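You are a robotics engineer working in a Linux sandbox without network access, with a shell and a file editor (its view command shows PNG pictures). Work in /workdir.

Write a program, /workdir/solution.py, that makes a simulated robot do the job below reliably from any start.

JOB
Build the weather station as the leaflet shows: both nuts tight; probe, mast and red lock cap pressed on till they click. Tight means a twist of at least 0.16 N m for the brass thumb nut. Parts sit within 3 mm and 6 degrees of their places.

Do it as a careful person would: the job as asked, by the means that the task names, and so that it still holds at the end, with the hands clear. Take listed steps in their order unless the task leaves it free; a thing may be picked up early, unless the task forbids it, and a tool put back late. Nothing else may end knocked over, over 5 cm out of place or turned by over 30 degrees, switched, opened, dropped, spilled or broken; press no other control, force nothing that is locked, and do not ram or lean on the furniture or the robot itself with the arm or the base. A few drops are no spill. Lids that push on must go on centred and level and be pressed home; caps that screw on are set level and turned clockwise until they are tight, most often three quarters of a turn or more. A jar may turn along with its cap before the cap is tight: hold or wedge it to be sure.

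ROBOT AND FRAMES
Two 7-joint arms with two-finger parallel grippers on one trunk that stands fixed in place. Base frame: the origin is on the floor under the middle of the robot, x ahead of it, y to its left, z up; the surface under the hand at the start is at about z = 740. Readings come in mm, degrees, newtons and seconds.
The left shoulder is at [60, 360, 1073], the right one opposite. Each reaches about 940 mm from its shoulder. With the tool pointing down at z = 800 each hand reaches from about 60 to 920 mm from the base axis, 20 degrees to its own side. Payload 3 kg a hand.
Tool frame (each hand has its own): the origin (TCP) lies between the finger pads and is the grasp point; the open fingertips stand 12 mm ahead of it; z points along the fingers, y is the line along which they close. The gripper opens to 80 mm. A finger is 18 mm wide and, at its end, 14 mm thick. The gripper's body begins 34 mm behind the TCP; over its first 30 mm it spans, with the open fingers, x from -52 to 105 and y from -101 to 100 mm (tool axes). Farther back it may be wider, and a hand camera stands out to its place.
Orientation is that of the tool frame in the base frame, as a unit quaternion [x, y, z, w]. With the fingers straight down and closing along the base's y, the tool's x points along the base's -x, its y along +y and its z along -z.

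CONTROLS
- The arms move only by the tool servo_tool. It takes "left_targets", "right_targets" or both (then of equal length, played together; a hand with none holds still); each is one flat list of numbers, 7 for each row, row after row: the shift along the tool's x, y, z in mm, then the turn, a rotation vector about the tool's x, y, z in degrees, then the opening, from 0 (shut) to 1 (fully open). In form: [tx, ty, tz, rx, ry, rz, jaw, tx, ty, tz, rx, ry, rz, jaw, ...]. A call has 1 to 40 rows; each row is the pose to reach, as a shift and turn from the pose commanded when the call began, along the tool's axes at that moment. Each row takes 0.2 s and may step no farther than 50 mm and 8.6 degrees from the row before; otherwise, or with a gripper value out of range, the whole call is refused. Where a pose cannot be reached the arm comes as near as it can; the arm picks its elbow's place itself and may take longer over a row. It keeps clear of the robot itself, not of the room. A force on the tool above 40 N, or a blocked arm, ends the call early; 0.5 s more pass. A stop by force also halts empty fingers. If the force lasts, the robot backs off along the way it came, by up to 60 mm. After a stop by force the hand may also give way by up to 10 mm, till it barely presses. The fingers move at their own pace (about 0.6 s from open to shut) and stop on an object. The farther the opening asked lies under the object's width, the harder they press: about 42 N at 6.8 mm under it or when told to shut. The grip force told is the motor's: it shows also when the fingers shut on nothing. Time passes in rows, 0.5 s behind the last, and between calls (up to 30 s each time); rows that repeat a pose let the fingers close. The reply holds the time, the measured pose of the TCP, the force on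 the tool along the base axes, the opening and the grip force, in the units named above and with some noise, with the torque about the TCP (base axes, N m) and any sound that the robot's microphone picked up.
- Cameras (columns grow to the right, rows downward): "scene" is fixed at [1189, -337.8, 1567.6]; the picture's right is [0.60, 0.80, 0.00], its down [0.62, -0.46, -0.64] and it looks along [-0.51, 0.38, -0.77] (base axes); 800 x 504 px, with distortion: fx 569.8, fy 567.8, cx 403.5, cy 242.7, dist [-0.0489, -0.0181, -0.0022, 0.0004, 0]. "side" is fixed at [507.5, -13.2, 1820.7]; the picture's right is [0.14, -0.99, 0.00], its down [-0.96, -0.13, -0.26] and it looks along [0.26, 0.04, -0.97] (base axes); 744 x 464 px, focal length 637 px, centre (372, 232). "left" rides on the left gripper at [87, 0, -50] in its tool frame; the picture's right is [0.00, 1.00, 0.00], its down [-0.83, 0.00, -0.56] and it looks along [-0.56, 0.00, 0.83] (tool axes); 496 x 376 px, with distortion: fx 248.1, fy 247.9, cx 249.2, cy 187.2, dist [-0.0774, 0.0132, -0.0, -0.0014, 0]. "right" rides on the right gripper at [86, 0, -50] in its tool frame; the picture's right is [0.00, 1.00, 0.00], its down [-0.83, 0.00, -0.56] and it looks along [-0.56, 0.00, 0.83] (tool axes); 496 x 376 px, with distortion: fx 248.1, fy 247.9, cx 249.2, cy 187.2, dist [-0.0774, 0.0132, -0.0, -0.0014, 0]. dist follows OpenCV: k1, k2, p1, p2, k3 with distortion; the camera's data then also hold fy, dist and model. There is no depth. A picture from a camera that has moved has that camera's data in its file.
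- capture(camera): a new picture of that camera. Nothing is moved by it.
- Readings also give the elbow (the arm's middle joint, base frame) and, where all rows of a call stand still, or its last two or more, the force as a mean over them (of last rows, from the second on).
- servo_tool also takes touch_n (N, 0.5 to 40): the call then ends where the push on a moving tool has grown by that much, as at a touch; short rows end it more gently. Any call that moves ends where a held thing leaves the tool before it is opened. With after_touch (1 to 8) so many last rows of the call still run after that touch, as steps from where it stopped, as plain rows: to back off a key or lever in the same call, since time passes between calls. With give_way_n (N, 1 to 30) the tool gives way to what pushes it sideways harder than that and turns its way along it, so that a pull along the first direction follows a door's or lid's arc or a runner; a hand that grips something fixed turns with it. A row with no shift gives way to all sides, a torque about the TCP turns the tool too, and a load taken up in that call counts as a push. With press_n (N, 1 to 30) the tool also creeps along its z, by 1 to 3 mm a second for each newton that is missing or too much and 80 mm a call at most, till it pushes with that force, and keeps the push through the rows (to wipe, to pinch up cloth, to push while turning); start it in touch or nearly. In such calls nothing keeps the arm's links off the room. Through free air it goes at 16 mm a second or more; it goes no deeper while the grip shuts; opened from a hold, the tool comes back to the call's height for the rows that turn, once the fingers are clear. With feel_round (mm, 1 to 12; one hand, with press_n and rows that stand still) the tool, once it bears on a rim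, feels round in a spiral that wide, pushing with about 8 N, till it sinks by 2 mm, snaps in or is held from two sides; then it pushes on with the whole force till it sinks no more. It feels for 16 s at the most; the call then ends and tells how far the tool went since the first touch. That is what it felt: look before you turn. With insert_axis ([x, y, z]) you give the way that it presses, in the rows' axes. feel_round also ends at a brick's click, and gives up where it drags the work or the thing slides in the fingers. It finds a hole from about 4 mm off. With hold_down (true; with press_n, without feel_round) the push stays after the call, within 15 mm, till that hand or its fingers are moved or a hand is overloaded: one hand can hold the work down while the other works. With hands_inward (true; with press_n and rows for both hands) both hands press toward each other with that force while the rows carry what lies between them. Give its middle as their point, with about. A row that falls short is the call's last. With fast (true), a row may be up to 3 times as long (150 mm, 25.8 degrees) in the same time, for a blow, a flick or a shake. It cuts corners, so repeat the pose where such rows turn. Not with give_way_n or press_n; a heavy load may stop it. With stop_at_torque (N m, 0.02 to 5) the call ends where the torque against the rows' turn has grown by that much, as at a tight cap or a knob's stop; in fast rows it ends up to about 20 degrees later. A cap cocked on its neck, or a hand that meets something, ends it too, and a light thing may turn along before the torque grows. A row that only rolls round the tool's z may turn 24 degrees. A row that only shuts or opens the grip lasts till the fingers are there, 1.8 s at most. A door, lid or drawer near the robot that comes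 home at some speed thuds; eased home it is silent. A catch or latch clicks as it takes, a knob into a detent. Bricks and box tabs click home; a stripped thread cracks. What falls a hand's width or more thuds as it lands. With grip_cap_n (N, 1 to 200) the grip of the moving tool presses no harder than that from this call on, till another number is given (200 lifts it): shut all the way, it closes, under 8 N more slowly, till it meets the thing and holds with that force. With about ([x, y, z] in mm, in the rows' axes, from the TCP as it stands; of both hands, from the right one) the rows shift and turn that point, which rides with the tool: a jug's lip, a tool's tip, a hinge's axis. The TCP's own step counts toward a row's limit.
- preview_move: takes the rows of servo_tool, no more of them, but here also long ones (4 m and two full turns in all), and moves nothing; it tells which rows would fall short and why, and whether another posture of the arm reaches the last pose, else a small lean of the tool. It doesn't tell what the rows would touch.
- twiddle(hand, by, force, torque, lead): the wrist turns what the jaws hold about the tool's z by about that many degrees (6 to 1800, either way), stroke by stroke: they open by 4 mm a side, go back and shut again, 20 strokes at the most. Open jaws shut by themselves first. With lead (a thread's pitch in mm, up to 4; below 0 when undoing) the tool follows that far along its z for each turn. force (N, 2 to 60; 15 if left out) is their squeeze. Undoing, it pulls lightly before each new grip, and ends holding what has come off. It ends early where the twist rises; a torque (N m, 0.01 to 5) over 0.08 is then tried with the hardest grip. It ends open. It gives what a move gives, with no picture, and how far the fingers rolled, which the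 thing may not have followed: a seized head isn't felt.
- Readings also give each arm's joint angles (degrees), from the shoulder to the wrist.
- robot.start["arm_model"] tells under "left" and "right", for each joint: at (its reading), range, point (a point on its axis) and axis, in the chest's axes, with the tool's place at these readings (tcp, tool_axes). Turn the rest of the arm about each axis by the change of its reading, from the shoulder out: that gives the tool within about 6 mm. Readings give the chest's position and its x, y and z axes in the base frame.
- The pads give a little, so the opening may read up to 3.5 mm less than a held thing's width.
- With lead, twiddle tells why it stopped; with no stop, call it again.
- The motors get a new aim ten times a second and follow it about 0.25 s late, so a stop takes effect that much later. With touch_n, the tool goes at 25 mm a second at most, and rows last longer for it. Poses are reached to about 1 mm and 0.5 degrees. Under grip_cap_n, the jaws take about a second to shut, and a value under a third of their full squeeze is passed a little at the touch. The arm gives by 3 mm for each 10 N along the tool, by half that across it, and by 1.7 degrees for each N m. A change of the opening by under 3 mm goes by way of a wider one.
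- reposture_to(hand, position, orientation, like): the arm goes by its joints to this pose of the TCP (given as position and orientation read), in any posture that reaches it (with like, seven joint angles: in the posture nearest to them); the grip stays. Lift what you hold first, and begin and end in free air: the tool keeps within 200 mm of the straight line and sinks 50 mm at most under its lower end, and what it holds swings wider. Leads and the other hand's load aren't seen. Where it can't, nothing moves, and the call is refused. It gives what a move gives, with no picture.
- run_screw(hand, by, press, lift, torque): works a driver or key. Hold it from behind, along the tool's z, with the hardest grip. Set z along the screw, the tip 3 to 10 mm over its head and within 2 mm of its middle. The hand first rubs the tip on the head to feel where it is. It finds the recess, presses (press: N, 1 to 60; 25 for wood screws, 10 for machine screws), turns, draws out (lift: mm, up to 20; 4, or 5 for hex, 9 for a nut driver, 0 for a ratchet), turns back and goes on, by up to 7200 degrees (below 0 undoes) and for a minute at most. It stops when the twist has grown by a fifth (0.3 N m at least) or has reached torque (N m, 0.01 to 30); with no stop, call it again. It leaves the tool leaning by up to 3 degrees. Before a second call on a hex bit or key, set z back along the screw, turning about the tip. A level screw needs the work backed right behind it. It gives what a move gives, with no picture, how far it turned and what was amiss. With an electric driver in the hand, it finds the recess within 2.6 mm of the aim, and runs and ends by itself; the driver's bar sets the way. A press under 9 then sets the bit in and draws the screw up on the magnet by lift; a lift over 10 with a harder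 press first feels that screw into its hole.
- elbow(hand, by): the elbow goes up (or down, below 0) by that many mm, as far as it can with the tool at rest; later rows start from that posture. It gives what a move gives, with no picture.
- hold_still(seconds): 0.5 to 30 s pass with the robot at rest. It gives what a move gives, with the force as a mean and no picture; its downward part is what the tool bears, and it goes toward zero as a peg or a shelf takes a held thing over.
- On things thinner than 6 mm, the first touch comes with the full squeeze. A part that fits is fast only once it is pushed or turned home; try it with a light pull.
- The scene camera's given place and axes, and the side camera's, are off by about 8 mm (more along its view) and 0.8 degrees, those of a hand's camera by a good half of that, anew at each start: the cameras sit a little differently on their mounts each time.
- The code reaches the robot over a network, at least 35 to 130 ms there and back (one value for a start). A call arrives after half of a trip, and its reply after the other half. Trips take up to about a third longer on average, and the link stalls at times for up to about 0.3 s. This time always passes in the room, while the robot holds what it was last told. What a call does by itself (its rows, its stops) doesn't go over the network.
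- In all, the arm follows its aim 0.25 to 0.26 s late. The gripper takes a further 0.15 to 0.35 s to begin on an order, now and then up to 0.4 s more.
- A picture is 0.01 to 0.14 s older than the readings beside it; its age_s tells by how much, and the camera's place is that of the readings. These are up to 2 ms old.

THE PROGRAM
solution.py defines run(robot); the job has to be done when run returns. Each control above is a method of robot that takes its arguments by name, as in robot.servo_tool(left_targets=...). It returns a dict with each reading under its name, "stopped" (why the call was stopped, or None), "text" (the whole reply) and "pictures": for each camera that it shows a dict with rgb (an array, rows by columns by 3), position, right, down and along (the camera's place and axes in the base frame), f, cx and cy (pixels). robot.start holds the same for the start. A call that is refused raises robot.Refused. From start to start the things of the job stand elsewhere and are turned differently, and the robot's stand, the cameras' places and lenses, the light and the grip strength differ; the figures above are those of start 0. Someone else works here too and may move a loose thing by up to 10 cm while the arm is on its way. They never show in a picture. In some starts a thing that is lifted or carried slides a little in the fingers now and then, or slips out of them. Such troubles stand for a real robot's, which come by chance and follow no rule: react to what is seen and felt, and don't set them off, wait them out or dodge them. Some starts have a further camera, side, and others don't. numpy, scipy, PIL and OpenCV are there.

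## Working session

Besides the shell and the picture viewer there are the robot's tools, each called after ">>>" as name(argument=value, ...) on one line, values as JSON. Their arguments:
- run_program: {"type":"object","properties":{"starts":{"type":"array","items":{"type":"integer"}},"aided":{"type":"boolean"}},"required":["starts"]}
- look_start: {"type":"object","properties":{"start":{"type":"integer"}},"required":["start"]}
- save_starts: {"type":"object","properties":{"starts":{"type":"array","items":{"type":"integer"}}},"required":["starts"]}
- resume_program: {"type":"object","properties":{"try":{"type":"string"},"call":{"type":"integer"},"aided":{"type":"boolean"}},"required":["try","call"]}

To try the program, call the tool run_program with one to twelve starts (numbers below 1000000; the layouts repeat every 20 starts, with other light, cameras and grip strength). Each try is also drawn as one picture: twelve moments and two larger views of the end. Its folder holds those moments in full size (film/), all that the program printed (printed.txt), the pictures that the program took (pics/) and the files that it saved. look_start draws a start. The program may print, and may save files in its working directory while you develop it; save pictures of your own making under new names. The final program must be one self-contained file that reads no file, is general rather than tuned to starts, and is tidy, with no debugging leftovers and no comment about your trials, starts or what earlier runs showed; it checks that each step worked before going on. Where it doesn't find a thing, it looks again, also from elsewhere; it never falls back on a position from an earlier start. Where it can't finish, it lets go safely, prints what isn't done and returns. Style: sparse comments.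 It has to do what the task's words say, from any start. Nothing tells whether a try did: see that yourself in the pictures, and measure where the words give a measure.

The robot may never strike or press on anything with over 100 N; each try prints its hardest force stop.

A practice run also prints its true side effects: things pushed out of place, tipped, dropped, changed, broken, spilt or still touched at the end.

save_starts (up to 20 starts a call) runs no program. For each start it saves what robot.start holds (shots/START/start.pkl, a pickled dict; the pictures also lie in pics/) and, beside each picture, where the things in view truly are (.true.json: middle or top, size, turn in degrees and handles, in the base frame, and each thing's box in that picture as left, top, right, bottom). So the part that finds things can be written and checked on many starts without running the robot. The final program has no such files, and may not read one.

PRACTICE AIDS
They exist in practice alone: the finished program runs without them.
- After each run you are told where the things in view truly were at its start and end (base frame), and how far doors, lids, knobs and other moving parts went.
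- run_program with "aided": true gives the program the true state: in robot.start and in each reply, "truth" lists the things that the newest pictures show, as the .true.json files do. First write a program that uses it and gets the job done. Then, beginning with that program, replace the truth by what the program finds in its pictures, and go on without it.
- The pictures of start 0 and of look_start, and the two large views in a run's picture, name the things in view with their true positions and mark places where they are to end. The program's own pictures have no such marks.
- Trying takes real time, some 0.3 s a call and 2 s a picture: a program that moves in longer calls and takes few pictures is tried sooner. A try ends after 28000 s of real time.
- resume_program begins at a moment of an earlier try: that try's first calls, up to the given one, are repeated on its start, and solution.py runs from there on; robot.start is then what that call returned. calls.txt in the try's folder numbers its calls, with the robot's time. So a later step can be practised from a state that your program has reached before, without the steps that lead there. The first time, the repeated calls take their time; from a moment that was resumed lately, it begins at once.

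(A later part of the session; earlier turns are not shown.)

```bash
cd /workdir && ls runs/012_start0 | head -50 && cat runs/012_start0/log.txt | tail -120
```

```text
calls.txt
film
film.png
log.txt
pics
printed.txt
solution.py
state001.pkl
state002.pkl
state003.pkl
state004.pkl
state005.pkl
state006.pkl
state007.pkl
state008.pkl
state009.pkl
state010.pkl
state011.pkl
state012.pkl
state013.pkl
state014.pkl
state015.pkl
state016.pkl
  2.8 r 11  [480.5 -390.5 1020.4] e[0.5 -0.5 0.4] r0.3 F[-0.1 0.0 -0.4] Mz0.01 op80.0
  6.3 l 14  [689.5 108.8 950.9] e[-0.5 -1.2 0.9] r0.0 F[0.9 0.2 0.2] Mz0.01 op80.0
  pic 1 left drift 0.12
  9.4 l 12  [688.0 300.1 951.3] e[-2.0 0.1 1.3] r0.0 F[-0.5 0.1 0.0] Mz-0.03 op80.0
  pic 2 left drift 0.15
gather roof [((0.57), ([838.3, 377.5, 745. ]))]
gather plate [((0.52), ([840.3, 214.8, 745. ])), ((0.49), ([661.7, 377.1, 745. ])), ((0.46), ([749.3, 376.6, 745. ])), ((0.46), ([663. , 212.4, 745. ])), ((0.44), ([751.5, 213.6, 745. ])), ((0.18), ([709. ,  54.5, 745. ]))]
gather foot [((0.48), ([783.5,  40.8, 745. ]))]
gather hub []
gather cup [((0.18), ([900.9, -84.5, 763. ]))]
gather cap []
gather bearing [((0.26), ([759. , -80.9, 751. ]))]
gather probe [((0.49), ([840. , -83.3, 759. ]))]
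gather mast []
gather nut [((0.67), ([665.,   5., 745.])), ((0.49), ([664.2,  74.1, 745. ])), ((0.18), ([886. ,  52.1, 745. ]))]
  18.4 l 16  [738.3 242.9 849.3] e[0.9 -3.1 1.2] r0.2 F[-0.8 -0.7 0.6] Mz-0.01 op80.0
  pic 3 left drift 0.76
  23.0 l 19  [704.9 265.5 838.2] e[0.3 -0.2 -0.4] r0.2 F[0.0 -0.5 0.1] Mz-0.02 op80.0
  pic 4 left drift 0.37
  27.7 l 19  [743.3 259.2 847.7] e[0.3 0.5 -0.4] r0.2 F[0.4 -1.2 -0.1] Mz0.03 op80.0
  pic 5 left drift 1.09
calibrated left [-2.03  6.39 -4.21  0.06  0.08  0.34 -0.2  -0.46  0.23] 748.46
  refined roof [846.18 378.82 748.46] 0.74
  refined plate [847.21 213.77 748.46] 0.62
  refined plate [666.23 377.48 748.46] 0.72
  refined plate [756.09 378.06 748.46] 0.66
  refined plate [667.27 212.34 748.46] 0.70
  refined plate [757.29 213.03 748.46] 0.63
  refined foot [788.42  38.35 748.46] 0.57
  refined bearing [764.22 -86.85 754.46] 0.28
  refined probe [844.65 -86.69 762.46] 0.39
  refined nut [668.56   2.56 748.46] 0.57
  refined nut [668.19  72.48 748.46] 0.62
  36.0 l 19  [479.5 391.8 1021.0] e[-0.5 1.8 1.0] r0.2 F[-0.2 0.8 -0.8] Mz0.02 op80.0
  40.1 r 17  [690.3 -61.0 950.7] e[0.3 -1.0 0.7] r0.2 F[0.3 0.1 -0.7] Mz0.00 op80.0
  pic 6 right drift 0.45
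  43.2 r 12  [691.6 -250.4 948.4] e[1.6 -0.4 -1.6] r0.2 F[0.3 0.3 0.2] Mz-0.02 op80.0
  pic 7 right drift 0.66
gather roof []
gather plate [((0.16), ([709.9,  30.8, 748.5]))]
gather foot [((0.52), ([787.2,  41.5, 748.5]))]
gather hub [((0.4), ([ 759.2, -161.1,  748.5]))]
gather cup [((0.43), ([ 845.6, -259.3,  766.5])), ((0.42), ([ 759.8, -259.9,  766.5])), ((0.22), ([ 670.1, -260.4,  766.5])), ((0.21), ([843. , -83. , 766.5]))]
gather cap [((0.36), ([ 667.6, -110.9,  748.5]))]
gather bearing [((0.25), ([762.2, -82.5, 754.5]))]
gather probe [((0.34), ([845.4, -84.3, 762.5]))]
gather mast [((0.27), ([ 845.8, -150.4,  760.5]))]
gather nut [((0.65), ([666.2,  77.5, 748.5])), ((0.45), ([666.8,   6.3, 748.5])), ((0.21), ([ 841.4, -148.7,  748.5]))]
  51.9 r 16  [745.5 -161.4 848.9] e[1.4 0.8 -0.3] r0.0 F[-1.0 0.2 -0.5] Mz-0.03 op80.0
  pic 8 right drift 0.60
  56.6 r 19  [711.5 -182.9 840.1] e[-0.3 -0.4 0.6] r0.2 F[-0.5 -0.2 -0.2] Mz0.00 op80.0
  pic 9 right drift 0.79
  61.2 r 19  [749.5 -176.8 849.3] e[-0.5 -0.0 0.1] r0.3 F[-0.3 -1.2 -0.1] Mz-0.01 op80.0
  pic 10 right drift 0.94
calibrated right [-1.39 -1.06  3.59 -0.32 -0.24  0.06 -1.15 -0.2   1.04] 748.46
  refined foot [788.87  39.42 748.46] 0.59
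  refined hub [ 759.95 -160.73  748.46] 0.63
  refined cup [ 846.38 -260.61  766.46] 0.36
  refined cup [ 760.51 -261.12  766.46] 0.38
  refined cap [ 669.48 -111.15  748.46] 0.64
  refined bearing [764.37 -85.37 754.46] 0.40
  refined probe [845.1  -84.89 762.46] 0.44
  refined nut [668.52  73.74 748.46] 0.58
  refined nut [668.97   3.8  748.46] 0.53
gather cup [((0.42), ([ 675. , -261.9,  766.5])), ((0.28), ([ 570.3, -164.1,  766.5]))]
gather mast [((0.42), ([ 845.5, -150.2,  760.5]))]
survey [('roof', ([846.2, 378.8, 748.5]), (90.5)), ('plate', ([847.2, 213.8, 748.5]), (90.3)), ('plate', ([666.2, 377.5, 748.5]), (90.3)), ('plate', ([756.1, 378.1, 748.5]), (90.5)), ('plate', ([667.3, 212.3, 748.5]), (90.4)), ('plate', ([757.3, 213. , 748.5]), (90.4)), ('foot', ([788.4,  38.4, 748.5]), (-89.5)), ('bearing', ([764.2, -86.8, 754.5]), (-0.2)), ('probe', ([844.6, -86.7, 762.5]), (1.4)), ('nut', ([668.6,   2.6, 748.5]), (-0.3)), ('nut', ([668.2,  72.5, 748.5]), (-0.4)), ('hub', ([ 759.9, -160.7,  748.5]), (30.2)), ('cup', ([ 846.4, -260.6,  766.5]), (-89.7)), ('cup', ([ 760.5, -261.1,  766.5]), (-89.6)), ('cap', ([ 669.5, -111.2,  748.5]), (-0.6)), ('cup', ([ 675. , -261.9,  766.5]), (-89.6)), ('mast', ([ 845.5, -150.2,  760.5]), (0.2))]
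  70.4 r 19  [480.4 -388.8 1019.9] e[0.4 1.2 -0.1] r0.3 F[-0.4 1.2 -0.6] Mz0.02 op80.0
  75.6 l 19  [787.4 82.3 919.3] e[-0.7 1.9 -1.2] r0.2 F[0.1 0.2 0.0] Mz0.03 op29.6
  pic 11 left drift 0.16
track foot 1 [(0.63), (0.63)] [ 0.08 -0.21  0.  ] -0.14
  78.6 l 2 touch=8 [787.0 80.3 864.6] e[-1.2 0.2 -0.9] r0.2 F[-0.7 -0.5 -0.6] Mz-0.05 op29.6
  80.2 l 3  [787.2 81.0 864.8] e[-1.0 0.9 -0.7] r0.1 F[2.2 1.1 -0.7] Mz0.00 op5.8
  81.4 l 3  [786.2 80.3 869.8] e[-2.0 0.2 -5.7] r0.9 F[-0.2 0.8 -11.9] Mz0.00 op5.8
  83.0 l 4  [757.2 80.9 875.1] e[2.0 0.6 5.3] r0.3 F[-0.1 -0.2 -11.5] Mz-0.02 op5.8
  84.8 l 6  [756.8 80.1 865.6] e[-0.4 -0.8 0.5] r0.6 F[0.3 -0.6 -11.4] Mz0.01 op5.8
  86.4 l 3  [756.8 80.1 865.6] e[-0.4 -0.8 0.5] r0.6 F[0.6 0.5 -0.4] Mz-0.03 op30.1
  88.2 l 6  [756.1 80.5 920.6] e[-1.1 -0.4 0.5] r0.6 F[0.1 -0.1 -0.7] Mz0.02 op30.1
  pic 12 left drift 0.36
track foot 1 [(0.59), (0.59)] [1.33 0.41 0.  ] 0.19

=== plan probe right lean 38 yaw -14 seat 0 spin 105 release 0 grip [-4.16  1.12 39.02]
  102.7 l 19  [477.0 391.5 1016.8] e[-3.0 1.5 -3.2] r0.6 F[0.4 0.5 0.4] Mz0.04 op30.1
  103.7 l 2  [480.5 389.9 1019.9] e[0.5 -0.1 -0.1] r0.3 F[1.2 0.0 0.6] Mz0.01 op30.1
  109.5 r 21  [839.2 -84.6 847.7] e[-1.3 1.1 1.2] r0.2 F[0.4 0.6 0.0] Mz-0.01 op31.5
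  pic 13 right drift 0.62
track probe 1 [(0.65), (0.65)] [1.16 1.4  0.  ] 0.00
  112.3 r 3 touch=8 [840.7 -84.2 803.1] e[-0.9 0.1 1.6] r0.2 F[-0.3 0.5 -0.6] Mz-0.02 op31.5
  113.9 r 3  [841.8 -84.8 803.5] e[0.2 -0.5 2.0] r0.2 F[0.0 -0.4 -0.2] Mz0.02 op13.6
hold [22.02  0.   34.87] planned [20.62  0.   33.4 ]
  115.3 r 4  [841.7 -84.1 832.3] e[0.1 0.2 0.8] r0.2 F[0.3 0.3 -0.2] Mz-0.02 op13.6
  119.8 r 18  [755.7 37.9 852.3] e[1.0 -0.6 0.8] r0.3 F[0.2 0.5 0.3] Mz0.00 op13.6
  pic 14 right drift 0.82
check_hold 0.48 0.69 [ 0.19  0.24 -0.87] [ 0.03  0.2  -0.05]
track foot 1 [(0.64), (0.64)] [0.21 1.04 0.  ] 0.13
  121.3 r 3  [755.7 39.6 833.2] e[0.2 0.3 1.3] r0.4 F[0.3 -0.1 -0.4] Mz0.01 op13.6
  122.7 r 4 touch=4 [755.3 39.4 823.1] e[-0.2 0.1 8.0] r0.4 F[0.6 0.1 -2.0] Mz-0.02 op13.6 #4: TOUCH
height 6.20 off [-0.38  0.21]
  126.5 r 5 press=20 feel_=3 [754.8 39.4 817.5] e[-0.7 0.1 -5.6] r0.6 F[-0.8 -1.2 1.2] Mz0.00 op13.6 went: [-0.6, 0.0, -4.8] heard: snap #5: SANK
height 0.60 off [-0.27  0.16] True
  128.1 r 3  [754.8 39.5 816.2] e[0.0 0.1 -1.3] r0.1 F[0.1 -0.6 0.4] Mz0.02 op21.7
  129.9 r 6  [754.5 40.0 865.3] e[-0.3 0.6 -2.2] r0.1 F[0.8 1.1 -0.5] Mz0.04 op21.7
  pic 15 right drift 0.67
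track foot 2 [(0.58), (0.58)] [-0.45  0.48  0.  ] -0.90
placed probe 0.58 [-0.08  0.2  28.31] 0.20 105.00

=== plan plate left lean 0 yaw -90 seat 0 spin -180 release 57 grip [ 0.  -0.  13.5]
  135.8 r 22  [480.7 -388.4 1023.2] e[0.7 1.6 3.2] r0.2 F[0.3 0.7 0.0] Mz0.01 op21.7
  141.5 l 21  [667.7 376.8 811.1] e[1.5 -0.7 4.1] r0.5 F[-0.1 -0.3 -0.8] Mz-0.02 op74.2
  142.5 l 2  [665.6 377.4 806.0] e[-0.6 -0.1 -1.0] r0.4 F[0.3 0.0 0.3] Mz0.00 op74.2
  pic 16 left drift 1.18
track plate 1 [(0.78), (0.78)] [0.1  0.07 0.  ] 0.16
  145.4 l 3 touch=8 [667.2 377.8 761.4] e[0.9 0.3 -0.6] r0.4 F[0.5 0.0 1.4] Mz0.00 op74.1
  146.5 l 3  [667.3 377.6 761.3] e[1.0 0.1 -0.7] r0.2 F[-1.7 -1.0 4.8] Mz0.02 op71.0 stops so far: 1, the hardest at 40 N #1: the force on the tool passed its limit at 40 N (the readings are from after the stop)
```

```bash
cd /workdir && cat src/a_geom.py src/b_kit.py src/d_arm.py
```

```text
"""Builds the weather station: probe, louvre plates, roof, nuts, mast, bearing, hub, cups and cap.

The hand cameras are calibrated on the kit itself, and parts are found by fitting their outlines
to the pictures. Lengths are in mm, angles in degrees, poses are 4x4 matrices.
"""
import collections
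import functools
import itertools

import cv2
import numpy as np
from numpy.linalg import inv, norm
from scipy.optimize import least_squares
from scipy.spatial import ConvexHull
from scipy.spatial.transform import Rotation

UP = np.array([0.0, 0.0, 1.0])


class Trouble(Exception):
    """A step did not work out."""


# ---------------------------------------------------------------- geometry

def frame(shift=(0, 0, 0), turn=(0, 0, 0)):
    pose = np.eye(4)
    pose[:3, :3] = Rotation.from_rotvec(turn, degrees=True).as_matrix()
    pose[:3, 3] = shift
    return pose


def at(x=0.0, y=0.0, z=0.0, yaw=0.0):
    return frame((x, y, z), (0, 0, yaw))


def tool_pose(position, yaw=0.0, lean=0.0):
    """Fingers down, then leant towards the heading yaw; the camera trails behind."""
    return at(*position, yaw) @ frame(turn=(0, 180 - lean, 0))


def moved(pose, points):
    return points @ pose[:3, :3].T + pose[:3, 3]


def nudged(pose, shift=(0, 0, 0), turn=(0, 0, 0)):
    """The pose shifted, and turned about its own origin, along the base axes."""
    result = frame(pose[:3, 3] + shift, turn)
    result[:3, :3] = result[:3, :3] @ pose[:3, :3]
    return result


def turn_of(pose):
    return Rotation.from_matrix(pose[:3, :3]).as_rotvec(degrees=True)


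def yaw_of(pose):
    return np.degrees(np.arctan2(pose[1, 0] - pose[0, 1], pose[0, 0] + pose[1, 1]))


def tilt_of(pose):
    return np.degrees(np.arccos(np.clip(pose[2, 2], -1, 1)))


def wrap(angle, period=360.0):
    return (angle + period / 2) % period - period / 2


def circle(radius, z, x=0.0, y=0.0):
    n = 4 * int(np.clip(2.5 + radius / 3, 3, 8))
    a = np.arange(n) * 2 * np.pi / n
    radius = radius / (1 - (np.pi / n) ** 2 / 3)
    return np.c_[x + radius * np.cos(a), y + radius * np.sin(a), np.full(n, z)]


def rounded(length, width, radius, z):
    ring = circle(radius, z)
    signs = [(1, 1), (-1, 1), (-1, -1), (1, -1)]
    quarter = len(ring) // 4
    return np.vstack([np.roll(ring, -i * quarter, 0)[:quarter + 1]
                      + [sx * (length / 2 - radius), sy * (width / 2 - radius), 0]
                      for i, (sx, sy) in enumerate(signs)])


def lathe(*profile, x=0.0):
    return np.vstack([circle(radius, z, x) for radius, z in profile])


def box(xs, ys, zs):
    return np.stack(np.meshgrid(xs, ys, zs, indexing='ij'), -1).reshape(-1, 3).astype(float)


def along(a, b, pitch=2.5):
    """Samples of the segment from a to b: point, direction and the length each stands for."""
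    length = norm(b - a)
    n = int(np.ceil(length / pitch))
    return [[*(a + (b - a) * (i + 0.5) / n), *((b - a) / length), length / n] for i in range(n)]


class Solid:
    """A convex piece, with samples of its edges and its skin."""

    def __init__(self, points, colour=None, drawn=True):
        hull = ConvexHull(points)
        normals = hull.equations[:, :3]
        self.colour = colour
        self.planes = np.unique(hull.equations.round(5), axis=0)
        self.middle = (points.min(0) + points.max(0)) / 2
        self.radius = norm(points - self.middle, axis=1).max()
        self.edges = np.array([
            [*sample, *normals[i], *normals[j]]
            for i, corners in enumerate(hull.simplices) for k, j in enumerate(hull.neighbors[i])
            if drawn and j > i and normals[i] @ normals[j] < 0.9999
            for sample in along(*points[np.delete(corners, k)])]).reshape(-1, 13)
        a, b, c = points[hull.simplices].transpose(1, 0, 2)
        area = np.cumsum(norm(np.cross(b - a, c - a), axis=1)) / 2
        count = np.arange(int(area[-1] / 9) + 8) + 0.5
        face = np.searchsorted(area, count / len(count) * area[-1])
        u, v = np.sqrt(count * 0.7549 % 1)[:, None], (count * 0.5698 % 1)[:, None]
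        self.skin = a[face] * (1 - u) + b[face] * u * (1 - v) + c[face] * u * v
        self.normals = normals[face]
        self.cloud = np.vstack([self.skin, points[hull.vertices]])

    def gap(self, points):
        return (points @ self.planes[:, :3].T + self.planes[:, 3]).max(1)

    def hides(self, points, eye, margin):
        start = points @ self.planes[:, :3].T + self.planes[:, 3] - margin
        rate = self.planes[:, :3] @ eye + self.planes[:, 3] - margin - start
        rate[np.abs(rate) < 1e-9] = 1e-9
        cut = -start / rate
        return np.where(rate < 0, cut, 0).max(1).clip(0) < np.where(rate > 0, cut, 1).min(1).clip(None, 1)


class Shape:
    """Convex pieces, and the lines that show on them (rims of holes and the like)."""

    def __init__(self, solids, marks=()):
        self.solids = solids
        self.cloud = np.vstack([s.cloud for s in solids])
        self.middle = (self.cloud.min(0) + self.cloud.max(0)) / 2
        self.radius = norm(self.cloud - self.middle, axis=1).max()
        self.middles = np.array([s.middle for s in solids])
        self.radii = np.array([s.radius for s in solids])
        self.edges = np.vstack([s.edges for s in solids])
        self.marks = np.array([sample for loop in marks for a, b in zip(loop, np.roll(loop, -1, 0))
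                               for sample in along(a, b)]).reshape(-1, 7)

    def outline(self, eye):
        sight = eye - self.edges[:, :3]
        rim = (sight * self.edges[:, 7:10]).sum(1) * (sight * self.edges[:, 10:]).sum(1) < 0
        return np.vstack([self.edges[rim, :7], self.marks])

    def hides(self, points, eye, margin):
        hidden = np.zeros(len(points), bool)
        sight = points - eye
        towards = self.middles - eye
        aside = (towards ** 2).sum(1) - (sight @ towards.T) ** 2 / (sight ** 2).sum(1)[:, None]
        for solid, near in zip(self.solids, (aside < (self.radii + 2) ** 2).T):
            if near.any():
                hidden[near] |= solid.hides(points[near], eye, margin)
        return hidden

    def gap(self, points):
        least = 30.0
        for solid in self.solids:
            near = points[norm(points - solid.middle, axis=1) < solid.radius + least]
            if len(near):
                least = min(least, solid.gap(near).min())
        return least


# ---------------------------------------------------------------- the kit and the hand

SPAN = 42.0         # rods, either side of the foot's middle
ROD_TOP = 139.0
SOCKET_RADIUS = 17.8
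RODS = (-SPAN, SPAN)
THIRDS = (0, 120, -120)


def cup_bowl():
    rings = np.vstack([circle(17.8 * np.cos(a), 17.8 * np.sin(a)) for a in np.radians([0, 18, 36, 54, 72, 86])])
    return moved(frame((46.5, -6.1, 7), (-90, 0, 0)), rings)


def hub_socket(angle):
    square = np.array([(1, 1, 0), (-1, 1, 0), (-1, -1, 0), (1, -1, 0)]) * 4.05
    return moved(at(yaw=angle) @ at(SOCKET_RADIUS, 0, 12), square)


def louvre():
    return np.vstack([rounded(129.6, 57.8, 28.8, 0), rounded(129.6, 57.8, 28.8, 7.5), rounded(119, 47, 23.4, 12)])


SHAPES = {
    'foot': Shape(
        [Solid(np.vstack([rounded(149, 84.4, 9.6, z) for z in (0, 14)]), 'green', drawn=False),
         Solid(lathe((7.9, 14), (7.9, 28)))]
        + [Solid(lathe((2.9, 30), (2.9, ROD_TOP - 1), (1.8, ROD_TOP), x=x)) for x in RODS]
        + [Solid(lathe((6.5, 14), (6.5, 30), x=x), drawn=False) for x in RODS],
        [rounded(148.6, 84.2, 9.4, 14), circle(3.3, 28)]),
    'plate': Shape([Solid(louvre(), 'white')] + [Solid(lathe((7, 12), (7, 17), x=x), drawn=False) for x in RODS],
                   [circle(12.8, 12)] + [circle(3.7, 17, x) for x in RODS]),
    'roof': Shape([Solid(louvre(), 'teal')], [circle(5.1, 12)] + [circle(3.6, 12, x) for x in RODS]),
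    'nut': Shape([Solid(lathe((11.1, 0), (11.1, 13.3)), 'brass')], [circle(11.05, 13.3), circle(3.85, 13.3)]),
    'probe': Shape([Solid(lathe((7.6, 0), (7.6, 19.6)), 'black'),
                    Solid(lathe((7.5, 19.6), (7.5, 39.7), (4.9, 44)), 'brass'),
                    Solid(lathe((1.75, -12), (1.75, 0)))]),
    'mast': Shape([Solid(lathe((8.8, 0), (8.8, 40)), 'steel'),
                   Solid(lathe((3.6, 40), (3.6, 61.7))),
                   Solid(lathe((2.3, 61.7), (2.3, 69), (1.7, 70))),
                   Solid(lathe((4.5, -10), (4.5, 0)))]),
    'bearing': Shape([Solid(lathe((11, 0), (11, 7)), 'seal')], [circle(radius, 7) for radius in (4, 5.8, 9.34)]),
    'hub': Shape([Solid(lathe((25.7, 0), (25.7, 12)), 'orange')], [circle(4, 12)] + [hub_socket(a) for a in THIRDS]),
    'cup': Shape([Solid(box((-5.8, 5.8), (-5.8, 5.8), (0, 14)), 'black'),
                  Solid(box((5.8, 30), (-2.6, 2.6), (4.8, 9.4)), 'black'),
                  Solid(cup_bowl(), 'black'),
                  Solid(box((-3.65, 3.65), (-3.65, 3.65), (-10, 0)), 'black')]),
    'cap': Shape([Solid(lathe((7.55, 0), (7.55, 19.6), (5.2, 24)), 'red')]),
}

HOLDERS = {
    'probe': Shape([Solid(lathe((11, -14), (11, 0)), 'wood')]),
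    'mast': Shape([Solid(lathe((12.9, -12), (12.9, 0)), 'wood')]),
    'bearing': Shape([Solid(box((-5.5, 5.5), (-16, 16), (-6, 0)), 'wood')]),
    'cup': Shape([Solid(box((-9.1, 9.1), (-9.1, 9.1), (-18, 0)), 'wood')]),
}

HOLDER_HEIGHT = {'probe': 14, 'mast': 12, 'bearing': 6, 'cup': 18}
COUNT = {'roof': 1, 'plate': 5, 'foot': 1, 'hub': 1, 'cup': 3, 'cap': 1, 'bearing': 1, 'probe': 1, 'mast': 1, 'nut': 2}
PERIOD = {'foot': 180, 'plate': 180, 'roof': 180, 'hub': 120, 'cup': 360}     # the others are round

# Each colour is a measure of log(red / green), log(green / blue) and log brightness, taken
# relative to the mat, with the least value that a part of that colour shows.
COLOURS = {
    'white': (lambda a, b, v: v - 2 * np.maximum(b - 0.15, 0) - 2 * np.abs(a - 0.05), -0.9),
    'teal': (lambda a, b, v: -a, 0.3),
    'green': (lambda a, b, v: 4 * np.maximum(0.2 - np.abs(a + 0.2), 0), 0.1),
    'brass': (lambda a, b, v: b - 2 * np.maximum(a - 0.45, 0) + 2 * np.maximum(v - 0.5, 0), 0.25),
    'seal': (lambda a, b, v: a - b, 0.08),
    'red': (lambda a, b, v: a - b, 0.4),
    'orange': (lambda a, b, v: a + b / 2, 0.4),
    'black': (lambda a, b, v: -v, 0.2),
    'steel': (lambda a, b, v: 2 * np.minimum(a, 0.2) + np.minimum(-v, 0.5) - np.maximum(b - 0.4, 0), -0.6),
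    'wood': (lambda a, b, v: a + b, 0.2),
}

FINGER = Shape([Solid(box((-9, 9), (0, 14), (-6, 12)), drawn=False),
                Solid(np.vstack([box((-9, 9), (9, 15.5), (-6,)), box((-10.5, 10.5), (18, 26.5), (-23, -36))]),
                      drawn=False)])
PALM = Shape([Solid(np.vstack([box((-20, 20), (-101, 101), (-34,)), box((-27, 27), (-103, 103), (-67,)),
                               box((-32, 32), (-103, 103), (-105,))]), drawn=False),
              Solid(box((-52, -20), (-17, 17), (-45, -80)), drawn=False),
              Solid(box((72, 105), (-15, 15), (-34, -66)), drawn=False),
              Solid(np.vstack([box((25, 35), (-8, 8), (-78, -92)), box((80, 95), (-8, 8), (-55, -68))]), drawn=False),
              Solid(lathe((50, -100), (55, -260)), drawn=False)])


def finger_poses(tool, opening):
    return [tool @ at(0, opening / 2), tool @ at(0, -opening / 2, 0, 180)]


class Part:
    def __init__(self, kind, pose, shape=None):
        self.kind = kind
        self.pose = pose
        self.shape = shape or SHAPES[kind]

    @property
    def position(self):
        return self.pose[:3, 3]

    def cloud(self):
        return moved(self.pose, self.shape.cloud)


def holder_of(part):
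    return Part('holder', at(*part.position, yaw_of(part.pose)), HOLDERS[part.kind])


# ---------------------------------------------------------------- the arms

class Arm:
    def __init__(self, robot, side):
        self.robot = robot
        self.side = side
        self.sign = 1 if side == 'left' else -1
        self.shoulder = np.array([60.0, 360.0 * self.sign, 1073.0])
        self.clicked = False
        self.read(robot.start)
        self.aim = self.pose
        self.jaw = min(self.opening, 80.0)
        self.camera = Camera(inv(self.pose) @ camera_pose(robot.start['pictures'][side]))
        self.rest = tool_pose((480, 390 * self.sign, 1020), -20 * self.sign)
        self.load = None        # the part in the fingers
        self.hold = None        # its pose in the tool frame

    def read(self, reply):
        self.pose = frame(reply[self.side + '_position'])
        self.pose[:3, :3] = Rotation.from_quat(reply[self.side + '_orientation']).as_matrix()
        self.force = np.array(reply[self.side + '_ft_force'])
        self.moment = np.array(reply[self.side + '_moment'])
        self.opening = reply[self.side + '_opening']
        self.stopped = reply['stopped'] or ''
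        heard = ' '.join(line for line in reply['text'].splitlines() if line.startswith('heard'))
        self.clicked |= 'snap' in heard or 'click' in heard
        self.reply = reply  # DEV

    def wrist(self, tool):
        flange = tool[:3, 3] - 207 * tool[:3, 2]
        back = self.shoulder - flange
        back -= tool[:3, 2] * (back @ tool[:3, 2])
        return flange + 88 * back / norm(back)

    def stretch(self, tool):
        return norm(self.wrist(tool) - self.shoulder)

    def twist(self, tool):
        """The roll of the wrist from the middle of its range, and the tool's heading counted that way round."""
        out = tool[:3, 3] - 207 * tool[:3, 2] - self.shoulder
        middle = np.degrees(np.arctan2(out[1], out[0])) - 45 * self.sign
        roll = wrap(np.degrees(np.arctan2(-tool[0, 1], tool[1, 1])) - middle)
        return roll, middle + roll

    def reaches(self, tool):
        return self.stretch(tool) < 718 and abs(self.twist(tool)[0]) < 148

    def line(self, start, goal, step=40.0):
        swing = self.twist(goal)[1] - self.twist(start)[1]
        rest = turn_of(inv(start) @ at(yaw=-swing) @ goal)
        shift = goal[:3, 3] - start[:3, 3]
        count = int(max(norm(shift) / step, (abs(swing) + norm(rest)) / 7.5)) + 1
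        return [nudged(start @ frame(turn=rest * s), shift * s, swing * s * UP)
                for s in np.arange(1, count + 1) / count]

    def follow(self, poses, jaw=None, **options):
        """Plays the poses as rows; False if the call was stopped on the way."""
        self.jaw = self.jaw if jaw is None else jaw
        while poses:
            rows = []
            for pose in poses[:40]:
                relative = inv(self.aim) @ pose
                if norm(turn_of(relative)) > 130:
                    break
                rows.append([*relative[:3, 3], *turn_of(relative), self.jaw / 80])
            played, poses = [self.aim] + poses[:len(rows)], poses[len(rows):]
            self.read(self.robot.servo_tool(**{self.side + '_targets': np.ravel(rows).tolist()}, **options))
            log(self, 'servo', played[-1], len(rows), options)  # DEV
            self.aim = played[-1]
            if "on the row's line" in self.stopped:
                fine = [pose for a, b in zip(played, played[1:]) for pose in self.line(a, b, 0.2)]
                self.aim = min(fine, key=lambda pose: norm(pose[:3, 3] - self.pose[:3, 3]))
            elif self.stopped or 'press_n' in options or norm(self.aim[:3, 3] - self.pose[:3, 3]) > 5:
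                self.aim = self.pose
            if self.stopped:
                return False
        return True

    def move(self, goal, jaw=None, step=40.0, pause=0, **options):
        return self.follow(self.line(self.aim, goal, step) + [goal] * pause, jaw, **options)

    def settle(self, goal, within=0.5, tries=3):
        """Moves to the goal and takes out what the servo leaves of the error."""
        self.move(goal, step=15, pause=1)
        for _ in range(tries):
            miss = goal[:3, 3] - self.pose[:3, 3]
            if norm(miss[:2]) < within:
                break
            self.move(nudged(self.aim, miss * [0.8, 0.8, 0]), pause=1)

    def shift(self, offset, **options):
        return self.move(nudged(self.aim, offset), **options)

    def grip(self, jaw):
        self.follow([self.aim] * 3, jaw)

    def press(self, force, rows=5, **options):
        down = (self.aim[:3, :3].T @ -UP).tolist()
        self.follow([self.aim] * rows, press_n=force, insert_axis=down, **options)

    def twiddle(self, **options):
        reply = self.robot.twiddle(hand=self.side, **options)
        self.read(reply)
        log(self, 'twiddle', self.aim, 0, options)  # DEV
        self.aim, self.jaw = self.pose, min(self.opening, 80.0)
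        return reply

    def look(self):
        view = View(self.robot.capture(camera=self.side)['pictures'][self.side], self.camera, self.opening)
        keep(self, view)  # DEV
        self.pose = view.tool
        return view
```

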